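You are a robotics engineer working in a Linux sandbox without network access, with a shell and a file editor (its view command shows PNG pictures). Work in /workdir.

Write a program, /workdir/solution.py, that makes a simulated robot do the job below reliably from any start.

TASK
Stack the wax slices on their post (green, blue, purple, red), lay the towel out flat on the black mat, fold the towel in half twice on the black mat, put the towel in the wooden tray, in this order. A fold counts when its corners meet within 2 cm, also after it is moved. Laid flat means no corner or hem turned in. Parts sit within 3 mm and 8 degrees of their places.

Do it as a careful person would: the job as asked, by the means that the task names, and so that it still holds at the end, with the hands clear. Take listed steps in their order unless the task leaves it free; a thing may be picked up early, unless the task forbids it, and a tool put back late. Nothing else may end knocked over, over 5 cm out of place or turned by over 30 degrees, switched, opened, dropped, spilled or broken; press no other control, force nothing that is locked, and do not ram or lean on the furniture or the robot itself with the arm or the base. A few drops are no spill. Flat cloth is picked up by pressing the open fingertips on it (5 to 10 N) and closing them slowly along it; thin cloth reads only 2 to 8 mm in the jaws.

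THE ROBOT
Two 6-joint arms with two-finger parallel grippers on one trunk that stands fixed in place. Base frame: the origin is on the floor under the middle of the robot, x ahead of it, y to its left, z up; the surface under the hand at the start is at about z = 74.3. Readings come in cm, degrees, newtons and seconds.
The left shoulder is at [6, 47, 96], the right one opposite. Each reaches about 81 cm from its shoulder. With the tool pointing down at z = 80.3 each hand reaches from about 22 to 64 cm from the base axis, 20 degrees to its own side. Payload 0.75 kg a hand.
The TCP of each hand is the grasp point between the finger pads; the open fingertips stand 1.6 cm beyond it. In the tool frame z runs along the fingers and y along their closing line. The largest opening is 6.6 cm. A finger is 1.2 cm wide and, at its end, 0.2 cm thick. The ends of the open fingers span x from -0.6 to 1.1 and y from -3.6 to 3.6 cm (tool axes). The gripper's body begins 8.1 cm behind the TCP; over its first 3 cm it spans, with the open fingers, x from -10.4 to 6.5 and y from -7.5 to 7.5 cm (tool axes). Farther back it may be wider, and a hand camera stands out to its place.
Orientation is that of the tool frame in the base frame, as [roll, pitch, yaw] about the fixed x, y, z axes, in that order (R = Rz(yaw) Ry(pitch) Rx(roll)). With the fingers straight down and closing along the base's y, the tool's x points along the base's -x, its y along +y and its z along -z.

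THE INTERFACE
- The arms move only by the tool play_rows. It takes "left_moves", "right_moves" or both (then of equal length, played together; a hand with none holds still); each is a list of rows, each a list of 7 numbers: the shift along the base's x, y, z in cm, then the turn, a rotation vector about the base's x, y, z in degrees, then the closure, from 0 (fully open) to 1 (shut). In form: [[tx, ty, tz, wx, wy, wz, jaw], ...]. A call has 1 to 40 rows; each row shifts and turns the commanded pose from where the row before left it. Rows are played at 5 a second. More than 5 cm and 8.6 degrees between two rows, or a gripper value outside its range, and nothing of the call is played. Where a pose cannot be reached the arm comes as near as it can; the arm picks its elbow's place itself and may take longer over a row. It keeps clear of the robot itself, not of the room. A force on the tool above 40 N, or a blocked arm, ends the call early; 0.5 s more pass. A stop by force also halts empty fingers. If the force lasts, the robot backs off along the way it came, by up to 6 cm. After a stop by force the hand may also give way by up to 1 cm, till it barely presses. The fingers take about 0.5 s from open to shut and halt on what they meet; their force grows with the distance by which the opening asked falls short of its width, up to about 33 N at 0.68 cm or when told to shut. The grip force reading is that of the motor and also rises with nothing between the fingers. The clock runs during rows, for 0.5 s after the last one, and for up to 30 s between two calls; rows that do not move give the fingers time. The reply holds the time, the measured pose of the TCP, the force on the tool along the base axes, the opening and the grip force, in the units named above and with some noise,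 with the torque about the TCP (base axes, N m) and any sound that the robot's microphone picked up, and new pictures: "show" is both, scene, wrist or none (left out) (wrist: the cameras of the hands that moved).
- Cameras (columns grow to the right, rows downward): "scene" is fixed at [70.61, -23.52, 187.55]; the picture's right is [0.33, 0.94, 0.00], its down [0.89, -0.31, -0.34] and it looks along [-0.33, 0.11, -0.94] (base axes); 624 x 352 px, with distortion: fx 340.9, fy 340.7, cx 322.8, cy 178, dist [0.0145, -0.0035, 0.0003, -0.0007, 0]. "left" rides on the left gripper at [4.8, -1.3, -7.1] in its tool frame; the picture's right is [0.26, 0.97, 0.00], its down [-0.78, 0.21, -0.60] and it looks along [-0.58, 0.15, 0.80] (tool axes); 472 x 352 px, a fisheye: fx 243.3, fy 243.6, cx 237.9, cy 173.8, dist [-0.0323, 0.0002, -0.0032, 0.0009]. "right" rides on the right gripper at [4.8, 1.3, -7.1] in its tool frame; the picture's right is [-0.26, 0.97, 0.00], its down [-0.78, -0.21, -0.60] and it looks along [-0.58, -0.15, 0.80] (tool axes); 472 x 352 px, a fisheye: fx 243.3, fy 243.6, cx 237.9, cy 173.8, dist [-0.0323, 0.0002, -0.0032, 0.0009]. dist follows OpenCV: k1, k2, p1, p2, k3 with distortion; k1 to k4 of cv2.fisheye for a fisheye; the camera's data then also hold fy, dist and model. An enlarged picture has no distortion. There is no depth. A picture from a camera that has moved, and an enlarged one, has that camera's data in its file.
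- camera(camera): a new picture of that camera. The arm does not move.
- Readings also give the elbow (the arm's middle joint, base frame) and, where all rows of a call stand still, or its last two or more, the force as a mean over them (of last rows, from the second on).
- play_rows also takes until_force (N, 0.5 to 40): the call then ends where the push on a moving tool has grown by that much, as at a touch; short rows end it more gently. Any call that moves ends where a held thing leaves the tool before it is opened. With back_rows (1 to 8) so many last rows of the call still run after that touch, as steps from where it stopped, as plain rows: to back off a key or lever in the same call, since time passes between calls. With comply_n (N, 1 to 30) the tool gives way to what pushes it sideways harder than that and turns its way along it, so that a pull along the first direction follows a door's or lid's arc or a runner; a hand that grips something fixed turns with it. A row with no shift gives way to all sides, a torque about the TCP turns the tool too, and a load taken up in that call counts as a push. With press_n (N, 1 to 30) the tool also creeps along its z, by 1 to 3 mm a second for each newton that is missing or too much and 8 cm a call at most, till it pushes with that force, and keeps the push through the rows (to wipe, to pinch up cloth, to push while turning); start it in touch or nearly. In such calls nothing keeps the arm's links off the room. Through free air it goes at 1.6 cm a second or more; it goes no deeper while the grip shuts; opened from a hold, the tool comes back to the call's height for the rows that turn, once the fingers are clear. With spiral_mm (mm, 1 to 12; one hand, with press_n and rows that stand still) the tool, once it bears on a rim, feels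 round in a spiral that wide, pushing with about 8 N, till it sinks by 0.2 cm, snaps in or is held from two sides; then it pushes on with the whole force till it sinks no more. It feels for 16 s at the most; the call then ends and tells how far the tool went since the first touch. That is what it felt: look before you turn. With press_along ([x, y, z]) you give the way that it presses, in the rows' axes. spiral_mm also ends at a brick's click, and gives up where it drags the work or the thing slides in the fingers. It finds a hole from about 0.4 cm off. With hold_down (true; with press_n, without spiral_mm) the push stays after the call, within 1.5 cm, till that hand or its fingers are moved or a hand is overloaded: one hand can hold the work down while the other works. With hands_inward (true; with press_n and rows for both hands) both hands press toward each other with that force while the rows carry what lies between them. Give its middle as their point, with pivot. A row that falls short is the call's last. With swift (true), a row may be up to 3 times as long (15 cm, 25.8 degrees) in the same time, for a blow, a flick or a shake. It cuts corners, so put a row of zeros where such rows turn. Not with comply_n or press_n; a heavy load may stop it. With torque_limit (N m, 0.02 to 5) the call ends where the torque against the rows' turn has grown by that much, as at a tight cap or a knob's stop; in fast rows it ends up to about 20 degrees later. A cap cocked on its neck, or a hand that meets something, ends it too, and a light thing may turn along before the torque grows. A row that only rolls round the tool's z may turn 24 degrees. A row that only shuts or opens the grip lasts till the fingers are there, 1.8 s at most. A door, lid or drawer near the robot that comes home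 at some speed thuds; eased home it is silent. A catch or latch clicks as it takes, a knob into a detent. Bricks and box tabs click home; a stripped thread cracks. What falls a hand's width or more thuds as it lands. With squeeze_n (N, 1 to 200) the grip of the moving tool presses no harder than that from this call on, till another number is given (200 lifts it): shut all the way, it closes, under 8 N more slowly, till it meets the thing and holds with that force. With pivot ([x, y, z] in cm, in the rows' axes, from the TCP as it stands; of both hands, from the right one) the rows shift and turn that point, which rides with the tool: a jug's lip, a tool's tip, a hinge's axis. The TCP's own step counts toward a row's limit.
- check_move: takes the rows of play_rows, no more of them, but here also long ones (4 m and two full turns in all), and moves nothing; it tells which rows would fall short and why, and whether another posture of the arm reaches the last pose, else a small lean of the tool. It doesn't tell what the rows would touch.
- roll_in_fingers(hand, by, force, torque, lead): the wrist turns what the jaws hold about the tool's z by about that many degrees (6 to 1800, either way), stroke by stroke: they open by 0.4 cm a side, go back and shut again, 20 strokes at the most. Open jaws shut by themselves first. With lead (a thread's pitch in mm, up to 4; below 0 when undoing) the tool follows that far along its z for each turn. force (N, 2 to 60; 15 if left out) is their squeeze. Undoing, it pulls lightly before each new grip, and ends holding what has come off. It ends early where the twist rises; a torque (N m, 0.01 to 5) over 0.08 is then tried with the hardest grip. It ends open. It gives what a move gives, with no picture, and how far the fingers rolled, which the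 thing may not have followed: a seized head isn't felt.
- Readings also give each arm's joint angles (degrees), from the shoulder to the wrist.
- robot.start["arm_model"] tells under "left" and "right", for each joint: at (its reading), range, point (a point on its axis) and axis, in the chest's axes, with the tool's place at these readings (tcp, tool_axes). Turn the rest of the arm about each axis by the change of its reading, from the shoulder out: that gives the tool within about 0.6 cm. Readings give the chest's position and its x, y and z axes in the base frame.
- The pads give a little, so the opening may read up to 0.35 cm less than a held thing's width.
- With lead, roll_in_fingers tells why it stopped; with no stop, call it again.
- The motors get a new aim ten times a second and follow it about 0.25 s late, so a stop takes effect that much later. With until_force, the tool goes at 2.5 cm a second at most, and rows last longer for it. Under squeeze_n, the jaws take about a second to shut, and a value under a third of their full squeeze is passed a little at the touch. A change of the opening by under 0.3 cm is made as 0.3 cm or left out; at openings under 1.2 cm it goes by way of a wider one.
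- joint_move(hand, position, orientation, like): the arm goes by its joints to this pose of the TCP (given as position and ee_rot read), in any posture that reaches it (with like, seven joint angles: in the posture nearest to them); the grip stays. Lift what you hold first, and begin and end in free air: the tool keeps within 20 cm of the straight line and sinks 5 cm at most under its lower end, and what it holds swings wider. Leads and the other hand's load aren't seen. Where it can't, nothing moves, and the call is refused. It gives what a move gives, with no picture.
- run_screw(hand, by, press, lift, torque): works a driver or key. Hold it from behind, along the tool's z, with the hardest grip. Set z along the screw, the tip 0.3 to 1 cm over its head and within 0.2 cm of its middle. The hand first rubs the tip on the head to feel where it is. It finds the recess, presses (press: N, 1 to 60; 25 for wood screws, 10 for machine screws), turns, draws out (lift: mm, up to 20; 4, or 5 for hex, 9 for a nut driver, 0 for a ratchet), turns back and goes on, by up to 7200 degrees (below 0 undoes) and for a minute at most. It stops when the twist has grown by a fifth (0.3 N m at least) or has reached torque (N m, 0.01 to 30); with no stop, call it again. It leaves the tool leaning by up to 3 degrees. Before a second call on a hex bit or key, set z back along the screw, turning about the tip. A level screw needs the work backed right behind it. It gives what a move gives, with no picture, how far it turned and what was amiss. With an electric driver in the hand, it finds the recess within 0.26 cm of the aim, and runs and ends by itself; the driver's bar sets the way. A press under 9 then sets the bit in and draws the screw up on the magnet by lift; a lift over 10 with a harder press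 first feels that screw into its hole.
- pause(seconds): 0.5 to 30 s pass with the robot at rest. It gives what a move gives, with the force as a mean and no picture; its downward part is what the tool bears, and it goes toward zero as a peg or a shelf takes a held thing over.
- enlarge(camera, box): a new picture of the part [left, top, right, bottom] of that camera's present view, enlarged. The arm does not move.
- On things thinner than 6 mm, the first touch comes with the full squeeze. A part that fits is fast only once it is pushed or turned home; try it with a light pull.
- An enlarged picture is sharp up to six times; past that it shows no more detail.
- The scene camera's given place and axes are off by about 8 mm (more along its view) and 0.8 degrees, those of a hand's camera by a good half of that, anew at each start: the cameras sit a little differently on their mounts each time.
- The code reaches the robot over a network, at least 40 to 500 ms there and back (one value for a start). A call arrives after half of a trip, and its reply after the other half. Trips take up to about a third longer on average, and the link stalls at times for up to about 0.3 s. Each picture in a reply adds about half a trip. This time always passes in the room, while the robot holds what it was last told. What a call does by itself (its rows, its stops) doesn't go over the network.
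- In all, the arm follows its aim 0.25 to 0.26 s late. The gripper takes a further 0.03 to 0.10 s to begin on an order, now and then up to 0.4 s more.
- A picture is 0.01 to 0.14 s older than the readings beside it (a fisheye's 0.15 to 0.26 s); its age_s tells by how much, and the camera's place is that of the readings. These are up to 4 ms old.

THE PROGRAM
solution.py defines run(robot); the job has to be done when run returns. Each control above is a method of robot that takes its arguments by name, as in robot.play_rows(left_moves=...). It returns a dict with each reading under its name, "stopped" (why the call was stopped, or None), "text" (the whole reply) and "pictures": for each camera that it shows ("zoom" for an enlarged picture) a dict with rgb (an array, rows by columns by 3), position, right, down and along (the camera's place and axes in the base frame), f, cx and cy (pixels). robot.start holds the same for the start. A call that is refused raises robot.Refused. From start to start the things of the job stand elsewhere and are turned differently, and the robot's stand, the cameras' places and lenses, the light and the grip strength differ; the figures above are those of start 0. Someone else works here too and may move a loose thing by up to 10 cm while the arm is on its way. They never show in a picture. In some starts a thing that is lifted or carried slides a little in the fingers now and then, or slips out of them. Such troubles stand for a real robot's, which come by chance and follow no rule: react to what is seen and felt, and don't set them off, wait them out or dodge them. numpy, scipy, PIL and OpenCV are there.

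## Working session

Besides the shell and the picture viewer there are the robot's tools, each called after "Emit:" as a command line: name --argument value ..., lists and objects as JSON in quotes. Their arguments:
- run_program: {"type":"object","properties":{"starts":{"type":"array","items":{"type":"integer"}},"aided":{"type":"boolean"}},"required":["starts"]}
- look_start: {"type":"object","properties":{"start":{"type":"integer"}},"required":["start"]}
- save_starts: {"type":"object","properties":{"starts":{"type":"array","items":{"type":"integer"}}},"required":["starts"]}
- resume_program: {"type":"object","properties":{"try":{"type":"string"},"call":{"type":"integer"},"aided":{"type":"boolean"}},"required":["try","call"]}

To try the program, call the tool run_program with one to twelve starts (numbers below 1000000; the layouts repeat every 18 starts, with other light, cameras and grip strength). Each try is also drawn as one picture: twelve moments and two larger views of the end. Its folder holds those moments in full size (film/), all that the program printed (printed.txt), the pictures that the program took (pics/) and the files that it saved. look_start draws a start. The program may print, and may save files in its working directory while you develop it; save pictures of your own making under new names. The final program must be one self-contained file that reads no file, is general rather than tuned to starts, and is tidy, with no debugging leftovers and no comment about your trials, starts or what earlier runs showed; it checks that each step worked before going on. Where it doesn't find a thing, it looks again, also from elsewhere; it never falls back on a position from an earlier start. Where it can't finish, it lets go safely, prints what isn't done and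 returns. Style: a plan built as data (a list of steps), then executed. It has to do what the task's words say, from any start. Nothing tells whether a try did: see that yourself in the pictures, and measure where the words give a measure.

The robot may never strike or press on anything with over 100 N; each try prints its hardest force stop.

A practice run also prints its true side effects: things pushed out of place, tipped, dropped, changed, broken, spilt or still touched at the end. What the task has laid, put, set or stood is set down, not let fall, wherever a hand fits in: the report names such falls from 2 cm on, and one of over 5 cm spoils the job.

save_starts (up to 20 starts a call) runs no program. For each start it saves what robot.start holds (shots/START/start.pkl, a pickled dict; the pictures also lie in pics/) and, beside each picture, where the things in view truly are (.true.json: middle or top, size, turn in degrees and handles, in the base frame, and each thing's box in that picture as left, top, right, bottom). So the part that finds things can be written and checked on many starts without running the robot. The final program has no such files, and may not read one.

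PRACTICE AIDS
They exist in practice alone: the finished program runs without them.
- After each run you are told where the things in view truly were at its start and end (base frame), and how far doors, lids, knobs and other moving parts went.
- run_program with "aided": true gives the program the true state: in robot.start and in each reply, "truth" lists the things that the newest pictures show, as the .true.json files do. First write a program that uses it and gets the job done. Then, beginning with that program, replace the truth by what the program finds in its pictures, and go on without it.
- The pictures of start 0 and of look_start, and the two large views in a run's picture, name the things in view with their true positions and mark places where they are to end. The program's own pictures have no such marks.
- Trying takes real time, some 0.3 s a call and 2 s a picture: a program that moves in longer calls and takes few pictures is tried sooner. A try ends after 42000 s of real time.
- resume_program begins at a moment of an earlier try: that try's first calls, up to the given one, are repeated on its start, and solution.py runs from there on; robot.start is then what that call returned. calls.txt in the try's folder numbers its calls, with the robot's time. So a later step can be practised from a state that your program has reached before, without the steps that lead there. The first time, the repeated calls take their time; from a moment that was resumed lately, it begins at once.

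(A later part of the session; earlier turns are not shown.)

```bash
cd /workdir && ls && wc -l src/*.py solution.py && tail -5 solution.py
```

```text
__pycache__
dev
pics
runs
shots
solution.py
src
start0
   161 src/a_geom.py
   302 src/b_arms.py
   165 src/c_calib.py
   109 src/d_outline.py
   281 src/e_slices.py
   440 src/f_towel.py
    58 src/g_plan.py
  1646 solution.py
  3162 total
    return step._replace(check=check)
PLAN=PLAN[:6]+([Step('choose',choose,lambda rig:True,let_go,1)]+[zoomed(s) for s in PLAN[6:]])*3
_attempt=attempt
def attempt(rig,*a):
    return time.time()-_t0<6000 and _attempt(rig,*a)
```

Emit:
run_program --starts '[30,31,32,33,34,35,36,37,38,39,40,41]' --aided true

```text
start 30: the program ran to its end; ended at 681 s after 381 calls; force stops 0; side effects: none; picture: runs/016_start30/film.png
truly, at the start (base frame, cm): stepped ring post middle [36.3, 28.0, 78.7], turned -175.0 degrees; wax ring slice middle [27.2, 33.0, 74.6], turned -53.0 degrees; wax ring slice middle [35.0, 47.9, 74.6], turned 92.0 degrees; wax ring slice middle [39.7, 42.5, 74.6], turned 22.0 degrees; wax ring slice middle [32.7, 37.5, 74.6], turned -105.0 degrees; towel middle [57.5, 39.6, 76.0], its own corners [[49.4, 48.9, 78.3], [50.0, 32.2, 79.6], [66.9, 30.7, 78.2], [66.2, 49.6, 74.7]], 37% lying open; black mat top [48.5, 0.0, 74.3], turned -90.0 degrees; wooden tray top [49.8, -36.2, 74.5], turned -94.0 degrees; washing tub middle [57.7, 39.6, 76.5], turned -86.0 degrees
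truly, at the end (base frame, cm): stepped ring post middle [36.4, 28.0, 78.7], turned -175.0 degrees; wax ring slice middle [36.4, 28.0, 76.1], turned 16.0 degrees; wax ring slice middle [36.3, 28.0, 77.9], turned 58.0 degrees; wax ring slice middle [36.3, 28.0, 79.7], turned -3.0 degrees; wax ring slice middle [36.4, 28.0, 81.5], turned -133.0 degrees; towel middle [36.6, -2.1, 74.9], its own corners [[29.7, 16.4, 74.6], [29.8, 15.6, 75.9], [30.3, -18.7, 75.9], [30.1, -19.7, 75.1]], 52% lying open; black mat top [48.5, 0.0, 74.3], turned -90.0 degrees; wooden tray top [49.8, -36.2, 74.5], turned -94.0 degrees; wooden tray middle [49.8, -36.2, 75.2], turned -94.0 degrees; red tape gun middle [44.9, 83.5, 76.9], turned 10.0 degrees; washing tub middle [57.7, 39.7, 76.5], turned -86.0 degrees

start 31: the program ran to its end; ended at 400 s after 276 calls; force stops 0; side effects: none; picture: runs/016_start31/film.png
truly, at the start (base frame, cm): stepped ring post middle [32.4, 34.6, 78.7], turned -72.0 degrees; wax ring slice middle [27.8, 25.7, 74.6], turned 138.0 degrees; wax ring slice middle [40.7, 46.0, 74.6], turned 146.0 degrees; wax ring slice middle [41.9, 52.5, 74.6], turned -12.0 degrees; wax ring slice middle [26.1, 51.6, 74.6], turned -177.0 degrees; towel middle [60.6, 38.4, 76.0], its own corners [[57.8, 50.4, 78.3], [50.5, 35.3, 79.6], [64.9, 26.1, 78.2], [73.0, 43.2, 74.7]], 38% lying open; black mat top [48.5, 0.0, 74.3], turned -90.0 degrees; wooden tray top [42.2, -40.5, 74.5], turned -115.0 degrees; washing tub middle [60.8, 38.4, 76.5], turned -114.0 degrees
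truly, at the end (base frame, cm): stepped ring post middle [32.5, 34.6, 78.7], turned -72.0 degrees; wax ring slice middle [32.6, 34.6, 76.1], turned 155.0 degrees; wax ring slice middle [32.5, 34.6, 77.9], turned 123.0 degrees; wax ring slice middle [32.5, 34.6, 79.7], turned -41.0 degrees; wax ring slice middle [32.6, 34.7, 81.5], turned 164.0 degrees; towel middle [36.6, -1.2, 74.9], its own corners [[29.4, -20.1, 74.6], [29.5, -17.9, 75.5], [30.8, 16.0, 75.2], [30.1, 15.9, 74.6]], 52% lying open; black mat top [48.5, 0.0, 74.3], turned -90.0 degrees; wooden tray top [42.2, -40.5, 74.5], turned -115.0 degrees; wooden tray middle [42.2, -40.5, 75.2], turned -115.0 degrees

start 32: the program ran to its end; ended at 298 s after 226 calls; force stops 0; side effects: none; picture: runs/016_start32/film.png
truly, at the start (base frame, cm): stepped ring post middle [30.1, 27.7, 78.7], turned -84.0 degrees; wax ring slice middle [36.7, 51.0, 74.6], turned 111.0 degrees; wax ring slice middle [32.5, 42.2, 74.6], turned -163.0 degrees; wax ring slice middle [28.0, 36.3, 74.6], turned -120.0 degrees; wax ring slice middle [40.9, 40.5, 74.6], turned 52.0 degrees; towel middle [61.8, 37.5, 76.0], its own corners [[52.5, 45.6, 78.3], [55.4, 29.1, 79.6], [72.5, 30.1, 78.2], [69.0, 48.7, 74.7]], 38% lying open; black mat top [48.5, 0.0, 74.3], turned -90.0 degrees; wooden tray top [39.5, -39.7, 74.5], turned -97.0 degrees; washing tub middle [62.0, 37.6, 76.5], turned -78.0 degrees
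truly, at the end (base frame, cm): stepped ring post middle [38.7, 31.8, 78.7], turned -84.0 degrees; wax ring slice middle [38.7, 31.9, 76.1], turned 80.0 degrees; wax ring slice middle [38.7, 31.8, 77.9], turned -180.0 degrees; wax ring slice middle [38.7, 31.8, 79.7], turned -60.0 degrees; wax ring slice middle [38.7, 31.8, 81.5], turned -22.0 degrees; towel middle [35.2, -3.1, 75.0], its own corners [[29.9, 15.2, 74.6], [29.2, 15.1, 75.1], [26.8, -18.8, 75.4], [27.3, -20.7, 74.6]], 52% lying open; black mat top [48.5, 0.0, 74.3], turned -90.0 degrees; wooden tray top [39.5, -39.7, 74.5], turned -97.0 degrees; wooden tray middle [39.5, -39.7, 75.2], turned -97.0 degrees; red tape gun middle [44.9, 83.5, 76.9], turned 10.0 degrees

start 33: the program ran to its end; ended at 746 s after 472 calls; force stops 0; side effects: none; picture: runs/016_start33/film.png
truly, at the start (base frame, cm): stepped ring post middle [35.2, 34.8, 78.7], turned -65.0 degrees; wax ring slice middle [43.6, 48.1, 74.6], turned 179.0 degrees; wax ring slice middle [26.7, 52.5, 74.6], turned 118.0 degrees; wax ring slice middle [36.7, 44.1, 74.6], turned -74.0 degrees; wax ring slice middle [33.7, 52.2, 74.6], turned 143.0 degrees; towel middle [59.0, 37.5, 76.0], its own corners [[52.7, 48.1, 78.3], [50.3, 31.5, 79.6], [66.8, 27.1, 78.2], [69.3, 45.9, 74.7]], 37% lying open; black mat top [48.5, 0.0, 74.3], turned -90.0 degrees; wooden tray top [49.9, -40.8, 74.5], turned -81.0 degrees; washing tub middle [59.2, 37.5, 76.5], turned -96.0 degrees
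truly, at the end (base frame, cm): stepped ring post middle [39.9, 28.4, 78.7], turned -65.0 degrees; wax ring slice middle [39.9, 28.4, 76.1], turned 150.0 degrees; wax ring slice middle [39.9, 28.4, 77.9], turned 76.0 degrees; wax ring slice middle [39.9, 28.4, 79.7], turned -98.0 degrees; wax ring slice middle [40.0, 28.4, 81.5], turned -164.0 degrees; towel middle [47.5, -41.3, 75.7], its own corners [[39.3, -34.4, 74.8], [39.5, -34.4, 75.4], [40.0, -33.0, 76.0], [39.4, -34.8, 76.9]], 27% lying open; black mat top [48.5, 0.0, 74.3], turned -90.0 degrees; wooden tray top [50.0, -41.3, 74.5], turned -80.0 degrees; wooden tray middle [50.0, -41.3, 75.2], turned -80.0 degrees; red tape gun middle [44.9, 83.5, 76.9], turned 10.0 degrees

start 34: the program ran to its end; ended at 744 s after 454 calls; force stops 2, the hardest at 42 N; side effects: none; picture: runs/016_start34/film.png
truly, at the start (base frame, cm): stepped ring post middle [35.2, 14.2, 78.7], turned -106.0 degrees; wax ring slice middle [30.7, 31.8, 74.6], turned 166.0 degrees; wax ring slice middle [37.5, 30.2, 74.6], turned -95.0 degrees; wax ring slice middle [36.8, 23.6, 74.6], turned 153.0 degrees; wax ring slice middle [29.4, 23.0, 74.6], turned -16.0 degrees; towel middle [62.5, 21.4, 76.0], its own corners [[54.7, 30.8, 78.3], [54.8, 14.1, 79.6], [71.7, 12.2, 78.2], [71.5, 31.1, 74.7]], 38% lying open; black mat top [48.5, -15.0, 74.3], turned -90.0 degrees; wooden tray top [41.1, -54.2, 74.5], turned -84.0 degrees; washing tub middle [62.7, 21.4, 76.5], turned -88.0 degrees; red tape gun middle [44.9, 68.5, 76.9], turned 10.0 degrees
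truly, at the end (base frame, cm): stepped ring post middle [35.2, 14.0, 78.7], turned -106.0 degrees; wax ring slice middle [35.2, 14.0, 76.1], turned 147.0 degrees; wax ring slice middle [35.1, 14.0, 77.9], turned -115.0 degrees; wax ring slice middle [35.2, 14.0, 79.7], turned 126.0 degrees; wax ring slice middle [35.2, 14.0, 81.5], turned -85.0 degrees; towel middle [41.0, -54.7, 75.8], its own corners [[34.4, -47.2, 75.4], [33.1, -47.4, 74.8], [32.3, -48.7, 76.0], [31.8, -48.4, 75.5]], 28% lying open; black mat top [48.5, -15.0, 74.3], turned -90.0 degrees; wooden tray top [41.2, -54.8, 74.5], turned -84.0 degrees; wooden tray middle [41.2, -54.8, 75.2], turned -84.0 degrees; red tape gun middle [44.9, 68.5, 76.9], turned 10.0 degrees
truly, parts that move: white carton right bottom flap turns from 90 (shut) to 0 (open) degrees: -0 at the start, -0 to -0 on the way, -0 at the end; white carton back bottom flap turns from 90 (shut) to 0 (open) degrees: 0 at the start, 0 to 0 on the way, 0 at the end; white carton right wall turns from 90 (shut) to 0 (open) degrees: 2 at the start, 2 to 2 on the way, 2 at the end; white carton back wall turns from 90 (shut) to 0 (open) degrees: 178 at the start, 178 to 178 on the way, 178 at the end

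start 35: the program ran to its end; ended at 805 s after 510 calls; force stops 2, the hardest at 42 N; side effects: none; picture: runs/016_start35/film.png
truly, at the start (base frame, cm): stepped ring post middle [32.5, 19.4, 78.7], turned -94.0 degrees; wax ring slice middle [38.4, 30.3, 74.6], turned -107.0 degrees; wax ring slice middle [29.6, 42.2, 74.6], turned -106.0 degrees; wax ring slice middle [32.3, 26.9, 74.6], turned -93.0 degrees; wax ring slice middle [31.4, 33.5, 74.6], turned 43.0 degrees; towel middle [60.5, 28.3, 76.0], its own corners [[52.1, 37.2, 78.3], [53.3, 20.5, 79.6], [70.3, 19.8, 78.2], [68.8, 38.6, 74.7]], 38% lying open; black mat top [48.5, -10.0, 74.3], turned -90.0 degrees; wooden tray top [46.2, -49.3, 74.5], turned -79.0 degrees; washing tub middle [60.7, 28.3, 76.5], turned -84.0 degrees
truly, at the end (base frame, cm): stepped ring post middle [32.5, 19.4, 78.7], turned -95.0 degrees; wax ring slice middle [32.6, 19.4, 76.1], turned -123.0 degrees; wax ring slice middle [32.5, 19.3, 77.9], turned -141.0 degrees; wax ring slice middle [32.6, 19.4, 79.7], turned 122.0 degrees; wax ring slice middle [32.5, 19.4, 81.5], turned 26.0 degrees; towel middle [45.5, -50.8, 75.8], its own corners [[38.3, -43.0, 75.4], [37.1, -42.7, 74.8], [39.3, -45.3, 76.6], [37.4, -43.5, 76.3]], 27% lying open; black mat top [48.5, -10.0, 74.3], turned -90.0 degrees; wooden tray top [46.6, -50.4, 74.5], turned -79.0 degrees; wooden tray middle [46.6, -50.4, 75.2], turned -79.0 degrees

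start 36: the program ran to its end; ended at 1133 s after 667 calls; force stops 0; side effects: none; picture: runs/016_start36/film.png
truly, at the start (base frame, cm): stepped ring post middle [26.9, 22.3, 78.7], turned 158.0 degrees; wax ring slice middle [36.7, 22.1, 74.6], turned -35.0 degrees; wax ring slice middle [36.1, 31.9, 74.6], turned -65.0 degrees; wax ring slice middle [40.1, 39.3, 74.6], turned 171.0 degrees; wax ring slice middle [28.0, 38.2, 74.6], turned -97.0 degrees; towel middle [58.0, 34.2, 76.0], its own corners [[52.7, 45.3, 78.3], [48.8, 29.0, 79.6], [64.9, 23.2, 78.2], [69.0, 41.7, 74.7]], 38% lying open; black mat top [48.5, -5.0, 74.3], turned -90.0 degrees; wooden tray top [48.5, -46.0, 74.5], turned -98.0 degrees; washing tub middle [58.2, 34.2, 76.5], turned -101.0 degrees
truly, at the end (base frame, cm): stepped ring post middle [29.2, 24.3, 78.7], turned 157.0 degrees; wax ring slice middle [29.2, 24.3, 76.1], turned -59.0 degrees; wax ring slice middle [29.2, 24.3, 77.9], turned -85.0 degrees; wax ring slice middle [29.2, 24.3, 79.7], turned 150.0 degrees; wax ring slice middle [29.2, 24.3, 81.5], turned -119.0 degrees; towel middle [43.6, -7.3, 74.6], its own corners [[29.7, -26.2, 74.7], [57.7, -24.5, 75.4], [57.0, 10.5, 75.5], [29.5, 9.8, 74.6]], 100% lying open; black mat top [48.5, -5.0, 74.3], turned -90.0 degrees; wooden tray top [48.4, -46.5, 74.5], turned -98.0 degrees; wooden tray middle [48.4, -46.5, 75.2], turned -98.0 degrees; red tape gun middle [44.9, 78.5, 76.9], turned 10.0 degrees

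start 37: the program ran to its end; ended at 854 s after 525 calls; force stops 0; side effects: none; picture: runs/016_start37/film.png
truly, at the start (base frame, cm): stepped ring post middle [40.6, 28.2, 78.7], turned 93.0 degrees; wax ring slice middle [38.7, 52.4, 74.6], turned 159.0 degrees; wax ring slice middle [34.0, 38.8, 74.6], turned -140.0 degrees; wax ring slice middle [35.9, 46.5, 74.6], turned 55.0 degrees; wax ring slice middle [42.6, 42.0, 74.6], turned 164.0 degrees; towel middle [65.2, 38.6, 76.0], its own corners [[54.7, 45.0, 78.3], [60.4, 29.2, 79.6], [77.0, 33.1, 78.2], [70.4, 50.8, 74.7]], 38% lying open; black mat top [53.5, 0.0, 74.3], turned -90.0 degrees; wooden tray top [47.7, -40.9, 74.5], turned -100.0 degrees
truly, at the end (base frame, cm): stepped ring post middle [40.4, 28.3, 78.7], turned 93.0 degrees; wax ring slice middle [40.4, 28.3, 76.1], turned 122.0 degrees; wax ring slice middle [40.5, 28.2, 77.9], turned -164.0 degrees; wax ring slice middle [40.4, 28.3, 81.5], turned 142.0 degrees; towel middle [45.8, -40.7, 75.8], its own corners [[39.3, -31.0, 77.1], [41.5, -29.4, 76.7], [41.5, -33.0, 75.4], [40.5, -32.0, 74.9]], 29% lying open; black mat top [53.5, 0.0, 74.3], turned -90.0 degrees; wooden tray top [47.7, -40.9, 74.5], turned -100.0 degrees; wooden tray middle [47.7, -40.9, 75.2], turned -100.0 degrees; red tape gun middle [49.9, 83.5, 76.9], turned 10.0 degrees

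start 38: the program ran to its end; ended at 1461 s after 706 calls; force stops 0; side effects: none; picture: runs/016_start38/film.png
truly, at the start (base frame, cm): stepped ring post middle [38.9, 26.3, 78.7], turned 0.0 degrees; wax ring slice middle [45.3, 42.4, 74.6], turned 171.0 degrees; wax ring slice middle [39.1, 48.8, 74.6], turned 129.0 degrees; wax ring slice middle [30.4, 25.7, 74.6], turned -126.0 degrees; wax ring slice middle [39.8, 34.8, 74.6], turned 164.0 degrees; towel middle [62.5, 30.8, 76.0], its own corners [[55.5, 40.9, 78.3], [54.2, 24.2, 79.6], [70.9, 20.9, 78.2], [72.3, 39.8, 74.7]], 38% lying open; black mat top [53.5, -5.0, 74.3], turned -90.0 degrees; wooden tray top [50.4, -45.8, 74.5], turned -95.0 degrees; washing tub middle [62.7, 30.8, 76.5], turned -93.0 degrees
truly, at the end (base frame, cm): stepped ring post middle [38.6, 26.5, 78.7], turned 0.0 degrees; wax ring slice middle [38.6, 26.5, 76.1], turned 141.0 degrees; wax ring slice middle [38.6, 26.5, 77.9], turned 96.0 degrees; wax ring slice middle [38.6, 26.5, 79.7], turned 7.0 degrees; wax ring slice middle [38.6, 26.4, 81.5], turned 63.0 degrees; towel middle [47.2, -6.7, 74.6], its own corners [[62.5, -24.5, 75.5], [35.2, -25.2, 75.5], [33.2, 10.7, 74.8], [60.9, 10.0, 75.7]], 100% lying open; black mat top [53.5, -5.0, 74.3], turned -90.0 degrees; wooden tray top [50.4, -46.8, 74.5], turned -95.0 degrees; wooden tray middle [50.4, -46.8, 75.2], turned -95.0 degrees; red tape gun middle [49.9, 78.5, 76.9], turned 10.0 degrees

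start 39: the program ran to its end; ended at 1028 s after 521 calls; force stops 2, the hardest at 41 N; side effects: none; picture: runs/016_start39/film.png
truly, at the start (base frame, cm): stepped ring post middle [32.0, 20.3, 78.7], turned -123.0 degrees; wax ring slice middle [38.8, 35.0, 74.6], turned -143.0 degrees; wax ring slice middle [27.4, 40.7, 74.6], turned -116.0 degrees; wax ring slice middle [30.6, 34.8, 74.6], turned -62.0 degrees; wax ring slice middle [34.6, 29.0, 74.6], turned 113.0 degrees; towel middle [55.2, 28.1, 76.0], its own corners [[49.0, 38.7, 78.3], [46.4, 22.2, 79.6], [62.8, 17.6, 78.2], [65.6, 36.4, 74.7]], 38% lying open; black mat top [48.5, -10.0, 74.3], turned -90.0 degrees; wooden tray top [40.7, -48.4, 74.5], turned -76.0 degrees; washing tub middle [55.4, 28.1, 76.5], turned -97.0 degrees
truly, at the end (base frame, cm): stepped ring post middle [32.0, 20.3, 78.7], turned -123.0 degrees; wax ring slice middle [32.0, 20.3, 76.1], turned -174.0 degrees; wax ring slice middle [32.0, 20.3, 79.7], turned -87.0 degrees; wax ring slice middle [32.0, 20.3, 81.5], turned 98.0 degrees; towel middle [43.0, -48.2, 75.8], its own corners [[34.0, -40.9, 75.8], [33.3, -42.7, 77.0], [33.9, -43.1, 74.8], [35.2, -42.4, 75.4]], 28% lying open; black mat top [48.5, -10.0, 74.3], turned -90.0 degrees; wooden tray top [41.0, -49.1, 74.5], turned -76.0 degrees; wooden tray middle [41.0, -49.1, 75.2], turned -76.0 degrees; red tape gun middle [44.9, 73.5, 76.9], turned 10.0 degrees
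truly, parts that move: white carton right bottom flap turns from 90 (shut) to 0 (open) degrees: -0 at the start, -0 to -0 on the way, -0 at the end

start 40: the program ran to its end; ended at 903 s after 550 calls; force stops 0; side effects: none; picture: runs/016_start40/film.png
truly, at the start (base frame, cm): stepped ring post middle [40.0, 40.4, 78.7], turned -20.0 degrees; wax ring slice middle [43.8, 26.2, 74.6], turned 172.0 degrees; wax ring slice middle [38.8, 30.9, 74.6], turned 81.0 degrees; wax ring slice middle [45.0, 51.4, 74.6], turned 156.0 degrees; wax ring slice middle [36.3, 51.6, 74.6], turned -17.0 degrees; towel middle [61.9, 37.8, 76.0], its own corners [[57.5, 49.3, 78.3], [52.3, 33.4, 79.6], [67.8, 26.2, 78.2], [73.5, 44.3, 74.7]], 38% lying open; black mat top [53.5, 0.0, 74.3], turned -90.0 degrees; wooden tray top [46.9, -40.7, 74.5], turned -82.0 degrees
truly, at the end (base frame, cm): stepped ring post middle [40.0, 40.7, 78.7], turned -20.0 degrees; wax ring slice middle [40.0, 40.7, 77.9], turned 96.0 degrees; wax ring slice middle [40.1, 40.7, 79.7], turned 134.0 degrees; wax ring slice middle [40.0, 40.7, 81.5], turned -35.0 degrees; towel middle [45.7, -42.5, 75.9], its own corners [[36.6, -36.0, 74.9], [37.6, -35.6, 75.4], [39.7, -34.0, 76.0], [37.0, -36.0, 76.1]], 27% lying open; black mat top [53.5, 0.0, 74.3], turned -90.0 degrees; wooden tray top [47.1, -41.5, 74.5], turned -82.0 degrees; wooden tray middle [47.1, -41.5, 75.2], turned -82.0 degrees; red tape gun middle [49.9, 83.5, 76.9], turned 10.0 degrees

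start 41: the program ran to its end; ended at 495 s after 267 calls; force stops 0; side effects: none; picture: runs/016_start41/film.png
truly, at the start (base frame, cm): stepped ring post middle [41.0, 26.3, 78.7], turned -98.0 degrees; wax ring slice middle [41.2, 39.4, 74.6], turned 124.0 degrees; wax ring slice middle [35.3, 46.8, 74.6], turned -45.0 degrees; wax ring slice middle [32.5, 24.0, 74.6], turned -74.0 degrees; wax ring slice middle [34.5, 34.7, 74.6], turned -5.0 degrees; towel middle [61.3, 33.6, 76.0], its own corners [[53.0, 42.6, 78.3], [54.1, 25.9, 79.6], [71.1, 25.0, 78.2], [69.7, 43.9, 74.7]], 38% lying open; black mat top [53.5, -5.0, 74.3], turned -90.0 degrees; wooden tray top [45.5, -45.2, 74.5], turned -105.0 degrees; washing tub middle [61.5, 33.6, 76.5], turned -84.0 degrees
truly, at the end (base frame, cm): stepped ring post middle [41.0, 26.4, 78.7], turned -98.0 degrees; wax ring slice middle [41.0, 26.4, 76.1], turned 105.0 degrees; wax ring slice middle [41.0, 26.4, 77.9], turned -76.0 degrees; wax ring slice middle [41.0, 26.4, 79.7], turned 41.0 degrees; wax ring slice middle [41.1, 26.3, 81.5], turned -45.0 degrees; towel middle [40.8, -7.8, 74.9], its own corners [[34.2, 10.0, 74.6], [34.3, 10.2, 75.1], [33.7, -23.7, 75.2], [33.1, -25.9, 74.6]], 52% lying open; black mat top [53.5, -5.0, 74.3], turned -90.0 degrees; wooden tray top [45.5, -45.2, 74.5], turned -105.0 degrees; wooden tray middle [45.5, -45.2, 75.2], turned -105.0 degrees
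```

```bash
cd /workdir && cat src/f_towel.py
```

```text
# ---------------------------------------------------------------- handling cloth

# how far inside the border the inner finger lands, opening, tilt toward the cloth, push (N),
# and how far the hand slides inward for each centimetre that a finger closes
Style = namedtuple("Style", "bite opening tilt press slide")
ONE_LAYER = (Style(2.9, 4.0, 5, 8, 0.9), Style(3.6, 5.2, 10, 10, 0.9), Style(4.8, 6.4, 5, 8, 0.5))
TWO_LAYERS = (Style(2.8, 4.0, 12, 8, 1.0), Style(3.0, 4.6, 12, 10, 1.0))
FOUR_LAYERS = (Style(4.0, 6.2, 30, 4, 1.0), Style(4.6, 6.6, 24, 7, 1.0))


def holds_cloth(arm):
    return arm.command.opening == 0 and 0.06 < arm.reading.opening


def look_at_mat(rig):
    """The outline of the towel on and round the mat, or None."""
    low, high = rig.mat.middle - 29, rig.mat.middle + 29
    view = rig.look(at=[at_height(corner, MAT_TOP) for corner in Rectangle(rig.mat.middle, (48, 52), 0).corners])
    return towel_in(view, low, high, CLOTH_TOP)


class Pinch:
    """A pinch of the cloth at a spot of its border; pose is None where the arm cannot make it."""

    def __init__(self, rig, arm, spot, inward, facing, styles=ONE_LAYER, at_corner=True):
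        self.rig, self.arm, self.spot, self.inward, self.facing = rig, arm, spot, inward, facing
        self.styles, self.at_corner = styles, at_corner
        self.plan(styles[0])

    def plan(self, style):
        """Chooses the pose, best one that closes straight inward and faces as wished."""
        self.style, self.cost, self.pose = style, math.inf, None
        half = style.opening / 2 * heading(style.tilt)
        for skew, way in itertools.product(sorted(range(-60, 61, 10), key=abs)[:13 if self.at_corner else 3], (-90, 90)):
            along = heading(bearing(self.inward) + skew)
            cost = (skew / 45) ** 2 + (wrap(bearing(along) + way - self.facing) / 150) ** 2
            if cost >= self.cost:
                continue
            place = at_height(self.spot + style.bite * unit(self.inward + 0.6 * along) - half[0] * along,
                              MAT_TOP + TOUCH + max(half[1], 0.25))
            poses = (Pose(place, tool_axes(bearing(along) + way, lean), style.opening).tipped(along, style.tilt)
                     for lean in sorted(range(-20, 43, 2), key=abs))
            pose = self.arm.easiest(poses, 2.5)
            cost += 2 * (1 + pose.axes[2, 2])
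            if (cost < self.cost and self.arm.strain(pose) == 0
                    and min(self.rig.clearance(pose.backed(d)) for d in (0, 4, 8)) > 1.5):
                self.cost, self.pose, self.along = cost, pose, along

    def correct(self, view):
        """Moves the pinch to where the hand's camera sees the spot; tells whether it is still there."""
        towel = towel_in(view, self.spot - 8, self.spot + 8, CLOTH_TOP, 0.08, 2.7)
        spot = towel and (towel.corner_like if self.at_corner else towel.edge_like)(self.spot, self.inward, 2.5)
        print("CORRECT", self.arm.name, self.spot, spot)
        if spot is not None:
            self.spot, self.pose = spot, self.pose.but(shift=at_height(spot - self.spot, 0))
        return spot is not None or bool(towel and towel.edge_like(self.spot, self.inward, 2.0) is not None)


def touch_down(rig, poses):
    """Sets the open fingertips down lightly."""
    rig.follow({arm: [pose.but(shift=1.8 * UP)] * 2 for arm, pose in poses.items()}, step=2.5)
    for arm in poses:
        arm.take_up_lag()
    rig.follow({arm: [pose.but(shift=-0.5 * UP)] for arm, pose in poses.items()}, step=1.2)


def closing(pose, slide):
    """Poses that shut the jaws; the lower finger keeps its height and the hand slides as given."""
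    way = pose.opening / 2 * at_height(slide, -abs(pose.axes[2, 1]))
    return [pose, pose] + [pose.but(opening=0, shift=part * way) for part in (0.3, 0.6, 0.85, 1, 1)]


def shut_and_lift(rig, slides, press):
    """Shuts the fingers on the cloth and lifts it a little."""
    rig.follow({arm: closing(arm.aim, slide) for arm, slide in slides.items()},
               press_n=press, press_along=[0, 0, -1], squeeze_n=30)
    rig.follow({arm: [arm.aim.but(shift=4.5 * UP)] for arm in slides}, step=1.5, squeeze_n=200)
    for arm in slides:
        arm.take_up_lag()


def pick(rig, *pinches):
    """Makes the pinches, in their next style where one misses; tells whether all hold."""
    for attempt, style in enumerate(pinches[0].styles):
        for pinch in pinches:
            pinch.plan(style)
        if not (all(pinch.pose for pinch in pinches) and hover(rig, {pinch.arm: pinch.pose for pinch in pinches})
                and all(pinch.correct(rig.look(pinch.arm)) for pinch in pinches)):
            return False
        touch_down(rig, {pinch.arm: pinch.pose for pinch in pinches})
        for pinch in pinches:
            pinch.hold = pinch.arm.pose.place[:2] + style.opening / 2 * heading(style.tilt)[0] * pinch.along
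        slide = style.slide * heading(style.tilt)[0]
        shut_and_lift(rig, {pinch.arm: slide * pinch.along for pinch in pinches}, style.press)
        for pinch in pinches:
            print("HOLD", attempt, pinch.arm.name, pinch.hold - pinch.spot, pinch.along, pinch.arm.reading.opening)
        pinches = [pinch for pinch in pinches if not holds_cloth(pinch.arm)]
        if not pinches:
            return True
    return False


def release_pose(rig, arm, place, facing, inward, best_tilt=28):
    """The pose at a place in which held cloth best leans outward, so that its border falls that way."""
    def drawback(angles):
        swing, lean, tilt = angles
        return (swing / 25) ** 2 + (lean / 25) ** 2 + ((best_tilt - tilt) / 20) ** 2

    choices = itertools.product((-24, -12, 0, 12, 24), range(-40, 41, 8), range(best_tilt, -36, -7))
    poses = (Pose(place, tool_axes(facing + swing, lean), 0).tipped(inward, tilt)
             for swing, lean, tilt in sorted(choices, key=drawback))
    return rig.easiest(arm, poses)


def set_down(rig, poses, widest=FULL_OPENING):
    """Lowers held cloth onto the poses and lets go; the lower finger keeps its height as it opens."""
    for arm in poses:
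        arm.take_up_lag()
    rig.follow({arm: [pose, pose] for arm, pose in poses.items()}, step=1.3)
    paths = {arm: [pose.but(opening=opening, shift=(0.5 + opening / 2 * abs(pose.axes[2, 1])) * UP)
                   for opening in (*np.linspace(1.8, widest, 4), widest)] for arm, pose in poses.items()}
    rig.follow({arm: [*path, path[-1].backed(3), path[-1].backed(4).but(shift=5 * UP)]
                for arm, path in paths.items()}, step=2)


def let_go(rig):
    """Lowers what the hands hold to the table and opens them."""
    for arm in rig.arms:
        if holds_cloth(arm):
            rig.go(arm, arm.reaching(at_height(arm.pose.place, CLOTH_TOP + 3), 0, arm.pose.facing, most=45), step=3)
    rig.follow({arm: [arm.aim.but(opening=FULL_OPENING)] * 2 for arm in rig.arms})
    park(rig)


# ---------------------------------------------------------------- laying the towel flat

TENSION = 1.0       # how much farther apart than just taut the soft arms are sent


def near_edge(rig):
    return rig.mat.middle[0] - MAT_SIZE[0] / 2


def middle_line(rig):
    """The y, as nearly between the arms as can be, on which the towel's length fits on the mat."""
    return np.clip(-10, rig.mat.middle[1] - 2.2, rig.mat.middle[1] + 2.2)


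def look_for_heap(rig):
    """The outline of the towel anywhere on the table: from above, else from the hands."""
    park(rig)
    views = (rig.look(arm) for arm in (None, *rig.arms))
    heap = next(filter(None, (towel_in(view, (10, -70), (100, 90), HEAP_TOP, 0.4)
                              for view in itertools.chain(views, side_views(rig)))), None)
    if heap is None:
        raise Failure("the towel is not to be seen")
    return heap


def pick_from_heap(rig, attempt):
    """Pinches the towel's top layer with one hand, near its border."""
    heap = look_for_heap(rig)
    arm = rig.left if heap.box.middle[1] > 0 else rig.right
    rig.go(arm, *[arm.viewing(at_height(heap.box.middle, HEAP_TOP), 36)] * 4, step=4.5)
    heap = towel_in(rig.look(arm), heap.box.middle - 28, heap.box.middle + 28, HEAP_TOP, 0.2)
    if heap is None:
        return
    inner = Rectangle(heap.box.middle, np.maximum(heap.box.size - 6.5 - 1.5 * (attempt % 4), 0.5), heap.box.yaw)
    wish = min(inner.corners, key=lambda corner: length(corner - arm.shoulder[:2]))
    spots = sorted((wish + step for step in itertools.product(range(-16, 17), repeat=2)),
                   key=lambda spot: length(spot - wish) + 10 * max(1.5 - heap.depth(spot), 0))
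    pose = rig.easiest(arm, (arm.reaching(at_height(spot, CLOTH_TOP), 3.8, bearing(inner.middle - wish), most=30)
                             for spot in spots[:150]))
    if hover(rig, {arm: pose}):
        touch_down(rig, {arm: pose})
        shut_and_lift(rig, {arm: np.zeros(2)}, 7)


def trail(rig, arm):
    """Lets the towel hang from one hand and draws it over the mat; returns the way it was drawn, or None."""
    here, near = arm.pose.place, near_edge(rig)
    start = np.array([near + 7, -arm.side * 17 + 0.3 * rig.mat.middle[1], MAT_TOP + 45])
    end = np.array([near + 21, arm.side * 17 + 0.6 * rig.mat.middle[1], MAT_TOP + 15])
    way = [arm.reaching(at_height(here, max(here[2], 98)), 0, lean=20), arm.reaching(at_height(here, 126), 0, lean=50),
           arm.reaching([min(here[0], near + 26), rig.mat.middle[1] / 2, 125], 0, lean=50),
           *[arm.reaching(start, 0, lean=40)] * 3, arm.reaching(end, 0, lean=20)]
    return None if rig.go(arm, *way, step=3.8) else unit((end - start)[:2])


def pick_tail(rig, holder, arm):
    """Pinches the end of the towel that trails behind the holding hand; tells whether both hands hold."""
    park(rig, [arm])
    drawn = trail(rig, holder)
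    towel = drawn is not None and look_at_mat(rig)
    if not towel or not towel.corners:
        return False
    pinches = {corner: Pinch(rig, arm, corner.place, corner.inward, -arm.side * 20) for corner in towel.corners}
    tail = min(pinches, key=lambda corner: pinches[corner].cost + corner.place @ drawn - 5 * corner.neatness)
    return pick(rig, pinches[tail]) and holds_cloth(holder)


def pair_merit(a, b):
    """How likely two tips are the ends of one of the towel's edges, best of a long one."""
    span, way = length(b.place - a.place), unit(b.place - a.place)
    merit = 1.2 * math.exp(-((span - TOWEL_LENGTH + 1) / 6) ** 2) + span / 100
    for corner, toward in ((a, way), (b, -way)):
        off = min(abs(wrap(bearing(edge) - bearing(toward))) for edge in corner.edges)
        merit += corner.neatness * (0.6 + math.exp(-(off / 22) ** 2)) + (150 - corner.angle) / 300
    return merit


def choose_pair(rig, towel):
    """Pinch poses for both hands at the two most promising tips of the towel, or None."""
    best, choice = -math.inf, None
    for a in towel.corners:
        for b in towel.corners:
            across = a.place - b.place
            if length(across) < 20 or abs(wrap(bearing(across) - 90)) > 100 or pair_merit(a, b) < best:
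                continue
            pinches = [Pinch(rig, arm, corner.place, corner.inward, bearing(across) - 90 - arm.side * 80)
                       for arm, corner in zip(rig.arms, (a, b))]
            merit = pair_merit(a, b) - 0.12 * sum(pinch.cost for pinch in pinches)
            if merit > best:
                best, choice = merit, pinches
    return choice


def abreast(rig, waypoints):
    """Paths of both hands through (x, height over the mat, distance between the hands, turn toward each other)."""
    return {arm: [arm.reaching([x, middle_line(rig) + arm.side * span / 2, MAT_TOP + height], 0, -arm.side * facing,
                               lean=min(height, 20)) for x, height, span, facing in waypoints] for arm in rig.arms}


def hand_span(rig):
    return length(rig.left.pose.place - rig.right.pose.place)


def stretch(rig):
    """Holds the towel up between both hands and draws it taut; tells whether they hold it well apart."""
    near, span = near_edge(rig), max(hand_span(rig) - 1, 20)
    x = np.clip((rig.left.pose.place[0] + rig.right.pose.place[0]) / 2, near + 6, near + 18)
    paths = abreast(rig, [(x, 30, span - 4, 80), *[(near + 5, 35, span - slack, 80) for slack in (4, 3, 2, 1, 0)]])
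    if rig.follow({arm: [arm.aim.but(shift=5 * UP), *path] for arm, path in paths.items()}):
        return False
    for _ in range(2):
        rig.follow(abreast(rig, [(near + 5, 35, 43, 80)]), step=0.5, until_force=6)
        print("PULL", span, hand_span(rig))
        if not TOWEL_WIDTH - 1 < hand_span(rig) < TOWEL_LENGTH - 4.5:
            break
    print("TAUT", hand_span(rig))
    return all(map(holds_cloth, rig.arms)) and hand_span(rig) > TOWEL_WIDTH + 0.5


def lay(rig):
    """Drags the towel that hangs between the hands over the table's edge onto the mat."""
    near, span = near_edge(rig), min(hand_span(rig) + TENSION, 37)
    end = near + TOWEL_WIDTH + 1.2
    if not rig.follow(abreast(rig, [(near - 6, 31, span, 80), (near - 6, 28, span, 80), (near + 7, 19, span, 75),
                                    (end - 7, 7, span, 55), (end - 1.5, 3, span, 45)]), step=3):
        set_down(rig, {arm: release_pose(rig, arm, pose.place, pose.facing, heading(-arm.side * 135))
                       for arm, (pose,) in abreast(rig, [(end, 1.1, span, 45)]).items()})


def lies_flat(rig):
    """Whether the whole towel is seen, with four square corners, all on the mat."""
    park(rig)
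    towel = rig.towel = look_at_mat(rig)
    if towel:
        print("FLAT?", towel.box.size, round(towel.box.yaw), round(towel.area), [(*c.place.round(1).tolist(), c.square) for c in towel.corners])
    return bool(towel and sum(corner.square for corner in towel.corners) == 4 and abs(towel.box.yaw) > 75
                and towel.area > 0.95 * TOWEL_LENGTH * TOWEL_WIDTH and rig.mat.outside(towel.points).max() < 0)


def lay_flat(rig):
    """Takes the towel up by ever better tips and lays it down again till it lies flat."""
    better, pairs_left, heap_picks = rig.left, 0, itertools.count()
    for _ in range(24):
        holding = [arm for arm in rig.arms if holds_cloth(arm)]
        if len(holding) == 2:
            if stretch(rig):
                lay(rig)
            elif all(map(holds_cloth, rig.arms)):
                other = rig.other(better)
                rig.go(other, *[other.aim.but(opening=FULL_OPENING)] * 3)
        elif holding:
            better, pairs_left = rig.other(holding[0]), 4
            if not pick_tail(rig, holding[0], better):
                let_go(rig)
        elif lies_flat(rig):
            return True
        else:
            spread = rig.towel and rig.towel.area > 400 and rig.mat.outside(rig.towel.box.middle) < 0
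            pair = spread and pairs_left and choose_pair(rig, rig.towel)
            pairs_left = pairs_left - 1 if pair and pick(rig, *pair) else 0
            if not pair:
                pick_from_heap(rig, next(heap_picks))
    return False


# ---------------------------------------------------------------- folding

# Where the hands let go, from where the corners would meet at once: the cloth draws back a little,
# and the inner layer of the second fold comes out longer than the outer one.
FIRST_FOLD_LEADS = np.array([[0.0, 0.3], [0.0, 1.2]])
SECOND_FOLD_LEAD = np.array([0.0, 1.2])
HOLD_FROM_CORNER = 7.0


def own_corners(towel):
    """The tips at the corners of a rectangular outline along y: far right, far left, near left, near right."""
    box = Rectangle(towel.box.middle, towel.box.size, 90 + wrap(towel.box.yaw - 90, 180))
    return [min(towel.corners, key=lambda tip: length(tip.place - corner)) for corner in box.corners]


def mirrored(offset, inward, onto):
    """What becomes of an offset from a corner when the corner is turned over onto another."""
    return length(offset) * heading(bearing(onto) + bearing(inward) - bearing(offset))


def first_fold(rig):
    """Lays the far corners on the near ones."""
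    far_right, far_left, near_left, near_right = own_corners(rig.towel)
    targets = {Pinch(rig, arm, a.place, a.inward, -arm.side * 45): b
               for arm, a, b in ((rig.left, far_left, near_left), (rig.right, far_right, near_right))}
    if not all(pinch.pose for pinch in targets) or not pick(rig, *targets):
        return False

    def goals(places):
        poses = {}
        for place, lead, (pinch, target) in zip(places, FIRST_FOLD_LEADS, targets.items()):
            place = place + lead + 0.9 * mirrored(pinch.hold - pinch.spot, pinch.inward, target.inward)
            inward = mirrored(pinch.along, pinch.inward, target.inward)
            facing = bearing(inward) + bearing(pinch.along) - pinch.pose.facing
            poses[pinch.arm] = release_pose(rig, pinch.arm, at_height(place, MAT_TOP + 1.6), facing, inward)
        return poses

    places = [target.place + [0.6, 0] for target in targets.values()]
    rig.follow({arm: [Leg(arm, arm.aim, goal).at(part).but(shift=height * UP)
                      for part, height in ((0.2, 4), (0.5, 8), (0.75, 5.5), (0.88, 2.5), (0.88, 2.5))]
                for arm, goal in goals(places).items()}, step=2)
    for i, (pinch, target) in enumerate(targets.items()):
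        below = towel_in(rig.look(pinch.arm), target.place - 8, target.place + 8, CLOTH_TOP, 0.08, 2.2)
        seen = below and below.corner_like(target.place, target.inward, 2.0)
        print("TARGET", target.place, seen)
        if seen is not None:
            places[i] = seen
    set_down(rig, goals(places))
    return True


def second_fold(rig):
    """Takes both layers of the strip's right end by their middle and lays them on its left end."""
    arm = rig.right
    far_right, far_left, near_left, near_right = (corner.place for corner in own_corners(rig.towel))
    start, goal = (near + HOLD_FROM_CORNER * unit(far - near) for near, far in ((near_right, far_right), (near_left, far_left)))
    way = unit(goal - start)
    pinch = Pinch(rig, arm, start, way, 0, TWO_LAYERS, at_corner=False)
    if not pick(rig, pinch):
        return False
    if not 0.35 < arm.reading.opening < 0.56:
        set_down(rig, {arm: release_pose(rig, arm, at_height(pinch.hold - 0.5 * way, MAT_TOP + 1.3), pinch.pose.facing, way)})
        return False
    upright = Pose(pinch.pose.place, tool_axes(pinch.pose.facing, 8), 0)
    drag = next(d for d in range(30) if not arm.strain(upright.but(place=at_height(goal - (2 + d) * way, MAT_TOP + 2.3))))
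    print("DRAG", drag)
    if drag:
        rig.go(arm, arm.aim.but(place=at_height(start - (drag - 4.5) * way, MAT_TOP + 5.5)), step=2)
        towel = look_at_mat(rig)
        far, near = (min((c.place for c in towel.corners), key=lambda p: length(p - corner + drag * way))
                     for corner in (far_left, near_left))
        goal = near + HOLD_FROM_CORNER * unit(far - near)
    rig.go(arm, *[upright.but(place=at_height(goal - back * way, MAT_TOP + height))
                  for back, height in ((27, 9.5), (18, 12), (11, 9), (7, 5.5), (7, 5.5))], step=2)
    below = towel_in(rig.look(arm), goal - 10, goal + 10, CLOTH_TOP, 0.08, 2.2)
    seen = below and below.edge_like(goal, -way, 2.5)
    print("TARGET", goal, seen)
    goal = (goal if seen is None else seen) + SECOND_FOLD_LEAD + 0.8 * mirrored(pinch.hold - pinch.spot, way, -way)
    set_down(rig, {arm: release_pose(rig, arm, at_height(goal, MAT_TOP + 2.3), pinch.pose.facing, -way, 14)})
    return True


def is_folded(rig, size):
    """Whether the towel lies on the mat as a rectangle of a size, its long side along y."""
    park(rig)
    towel = rig.towel = look_at_mat(rig)
    if towel:
        print("FOLDED?", size, towel.box.size, round(towel.box.yaw), round(towel.area), len(towel.corners))
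    return bool(towel and len(towel.corners) >= 4 and np.abs(towel.box.size - size).max() < 3.5
                and towel.area > 0.8 * np.prod(towel.box.size) and rig.mat.outside(towel.points).max() < 0)


# ---------------------------------------------------------------- into the tray

def look_for_tray(rig, closely=False):
    """Finds the tray from above; with the hand's camera if that fails or a close look is asked for."""
    arm, area = rig.right, Rectangle(rig.mat.middle + [-3, -38], (44, 32), 0)
    park(rig)
    tray = find_tray(rig.look(), area)
    if closely or tray is None:
        area = area if tray is None else Rectangle(tray.middle, (5, 5), 0)
        rig.go(arm, *[arm.viewing(at_height(area.middle, TRAY_RIM), 36)] * 4)
        tray = find_tray(rig.look(arm), area) or tray
    if tray is None:
        raise Failure("the wooden tray is not to be seen")
    print("TRAY", tray.middle, tray.size, tray.yaw)
    rig.tray, rig.obstacles["tray"] = tray, tray.border(TRAY_RIM)


def put_in_tray(rig):
    """Drags the folded towel by its closed end over the rim, so that its layers keep their places."""
    look_for_tray(rig, closely=True)
    arm, tray = rig.right, rig.tray
    far_right, far_left, near_left, near_right = (corner.place for corner in own_corners(rig.towel))
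    closed, loose = (far_right + near_right) / 2, (far_left + near_left) / 2
    pinch = Pinch(rig, arm, closed, unit(loose - closed), 0, FOUR_LAYERS, at_corner=False)
    if not pick(rig, pinch):
        return False
    way = heading(tray.yaw - 90)
    start = arm.pose.place[:2]
    end = tray.point([np.clip(tray.local(start)[0], -2, 2), 0]) + (tray.size[1] / 2 - 4) * way
    lead = length(end - start)
    guides = np.array([start, start - 0.15 * lead * pinch.along, end - 0.6 * lead * way, end])
    track = np.array([[(1 - t) ** 3, 3 * t * (1 - t) ** 2, 3 * t * t * (1 - t), t ** 3] for t in np.linspace(0, 1, 12)]) @ guides
    poses = [Pose(at_height(place, TRAY_RIM + 2.6), tool_axes(bearing(ahead) + 90), 0).tipped(-unit(ahead), pinch.style.tilt)
             for place, ahead in zip(track, np.gradient(track, axis=0))]
    rig.go(arm, *poses[1:], step=1.8)
    set_down(rig, {arm: poses[-1].but(place=at_height(end, TRAY_FLOOR + 1.6))}, 4.6)
    return True


def is_in_tray(rig):
    look_for_tray(rig)
    tray = rig.tray
    view = rig.look(at=box_round(at_height(tray.middle, TRAY_RIM), 19))
    towel = rig.towel = towel_in(view, tray.middle - 22, tray.middle + 22, TRAY_FLOOR + 1)
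    if towel:
        print("INTRAY?", towel.box.size, round(towel.area), tray.outside(towel.points).max(), tray.local(towel.box.middle))
    return bool(towel and towel.area > 150 and tray.outside(towel.points).max() < 3)
```

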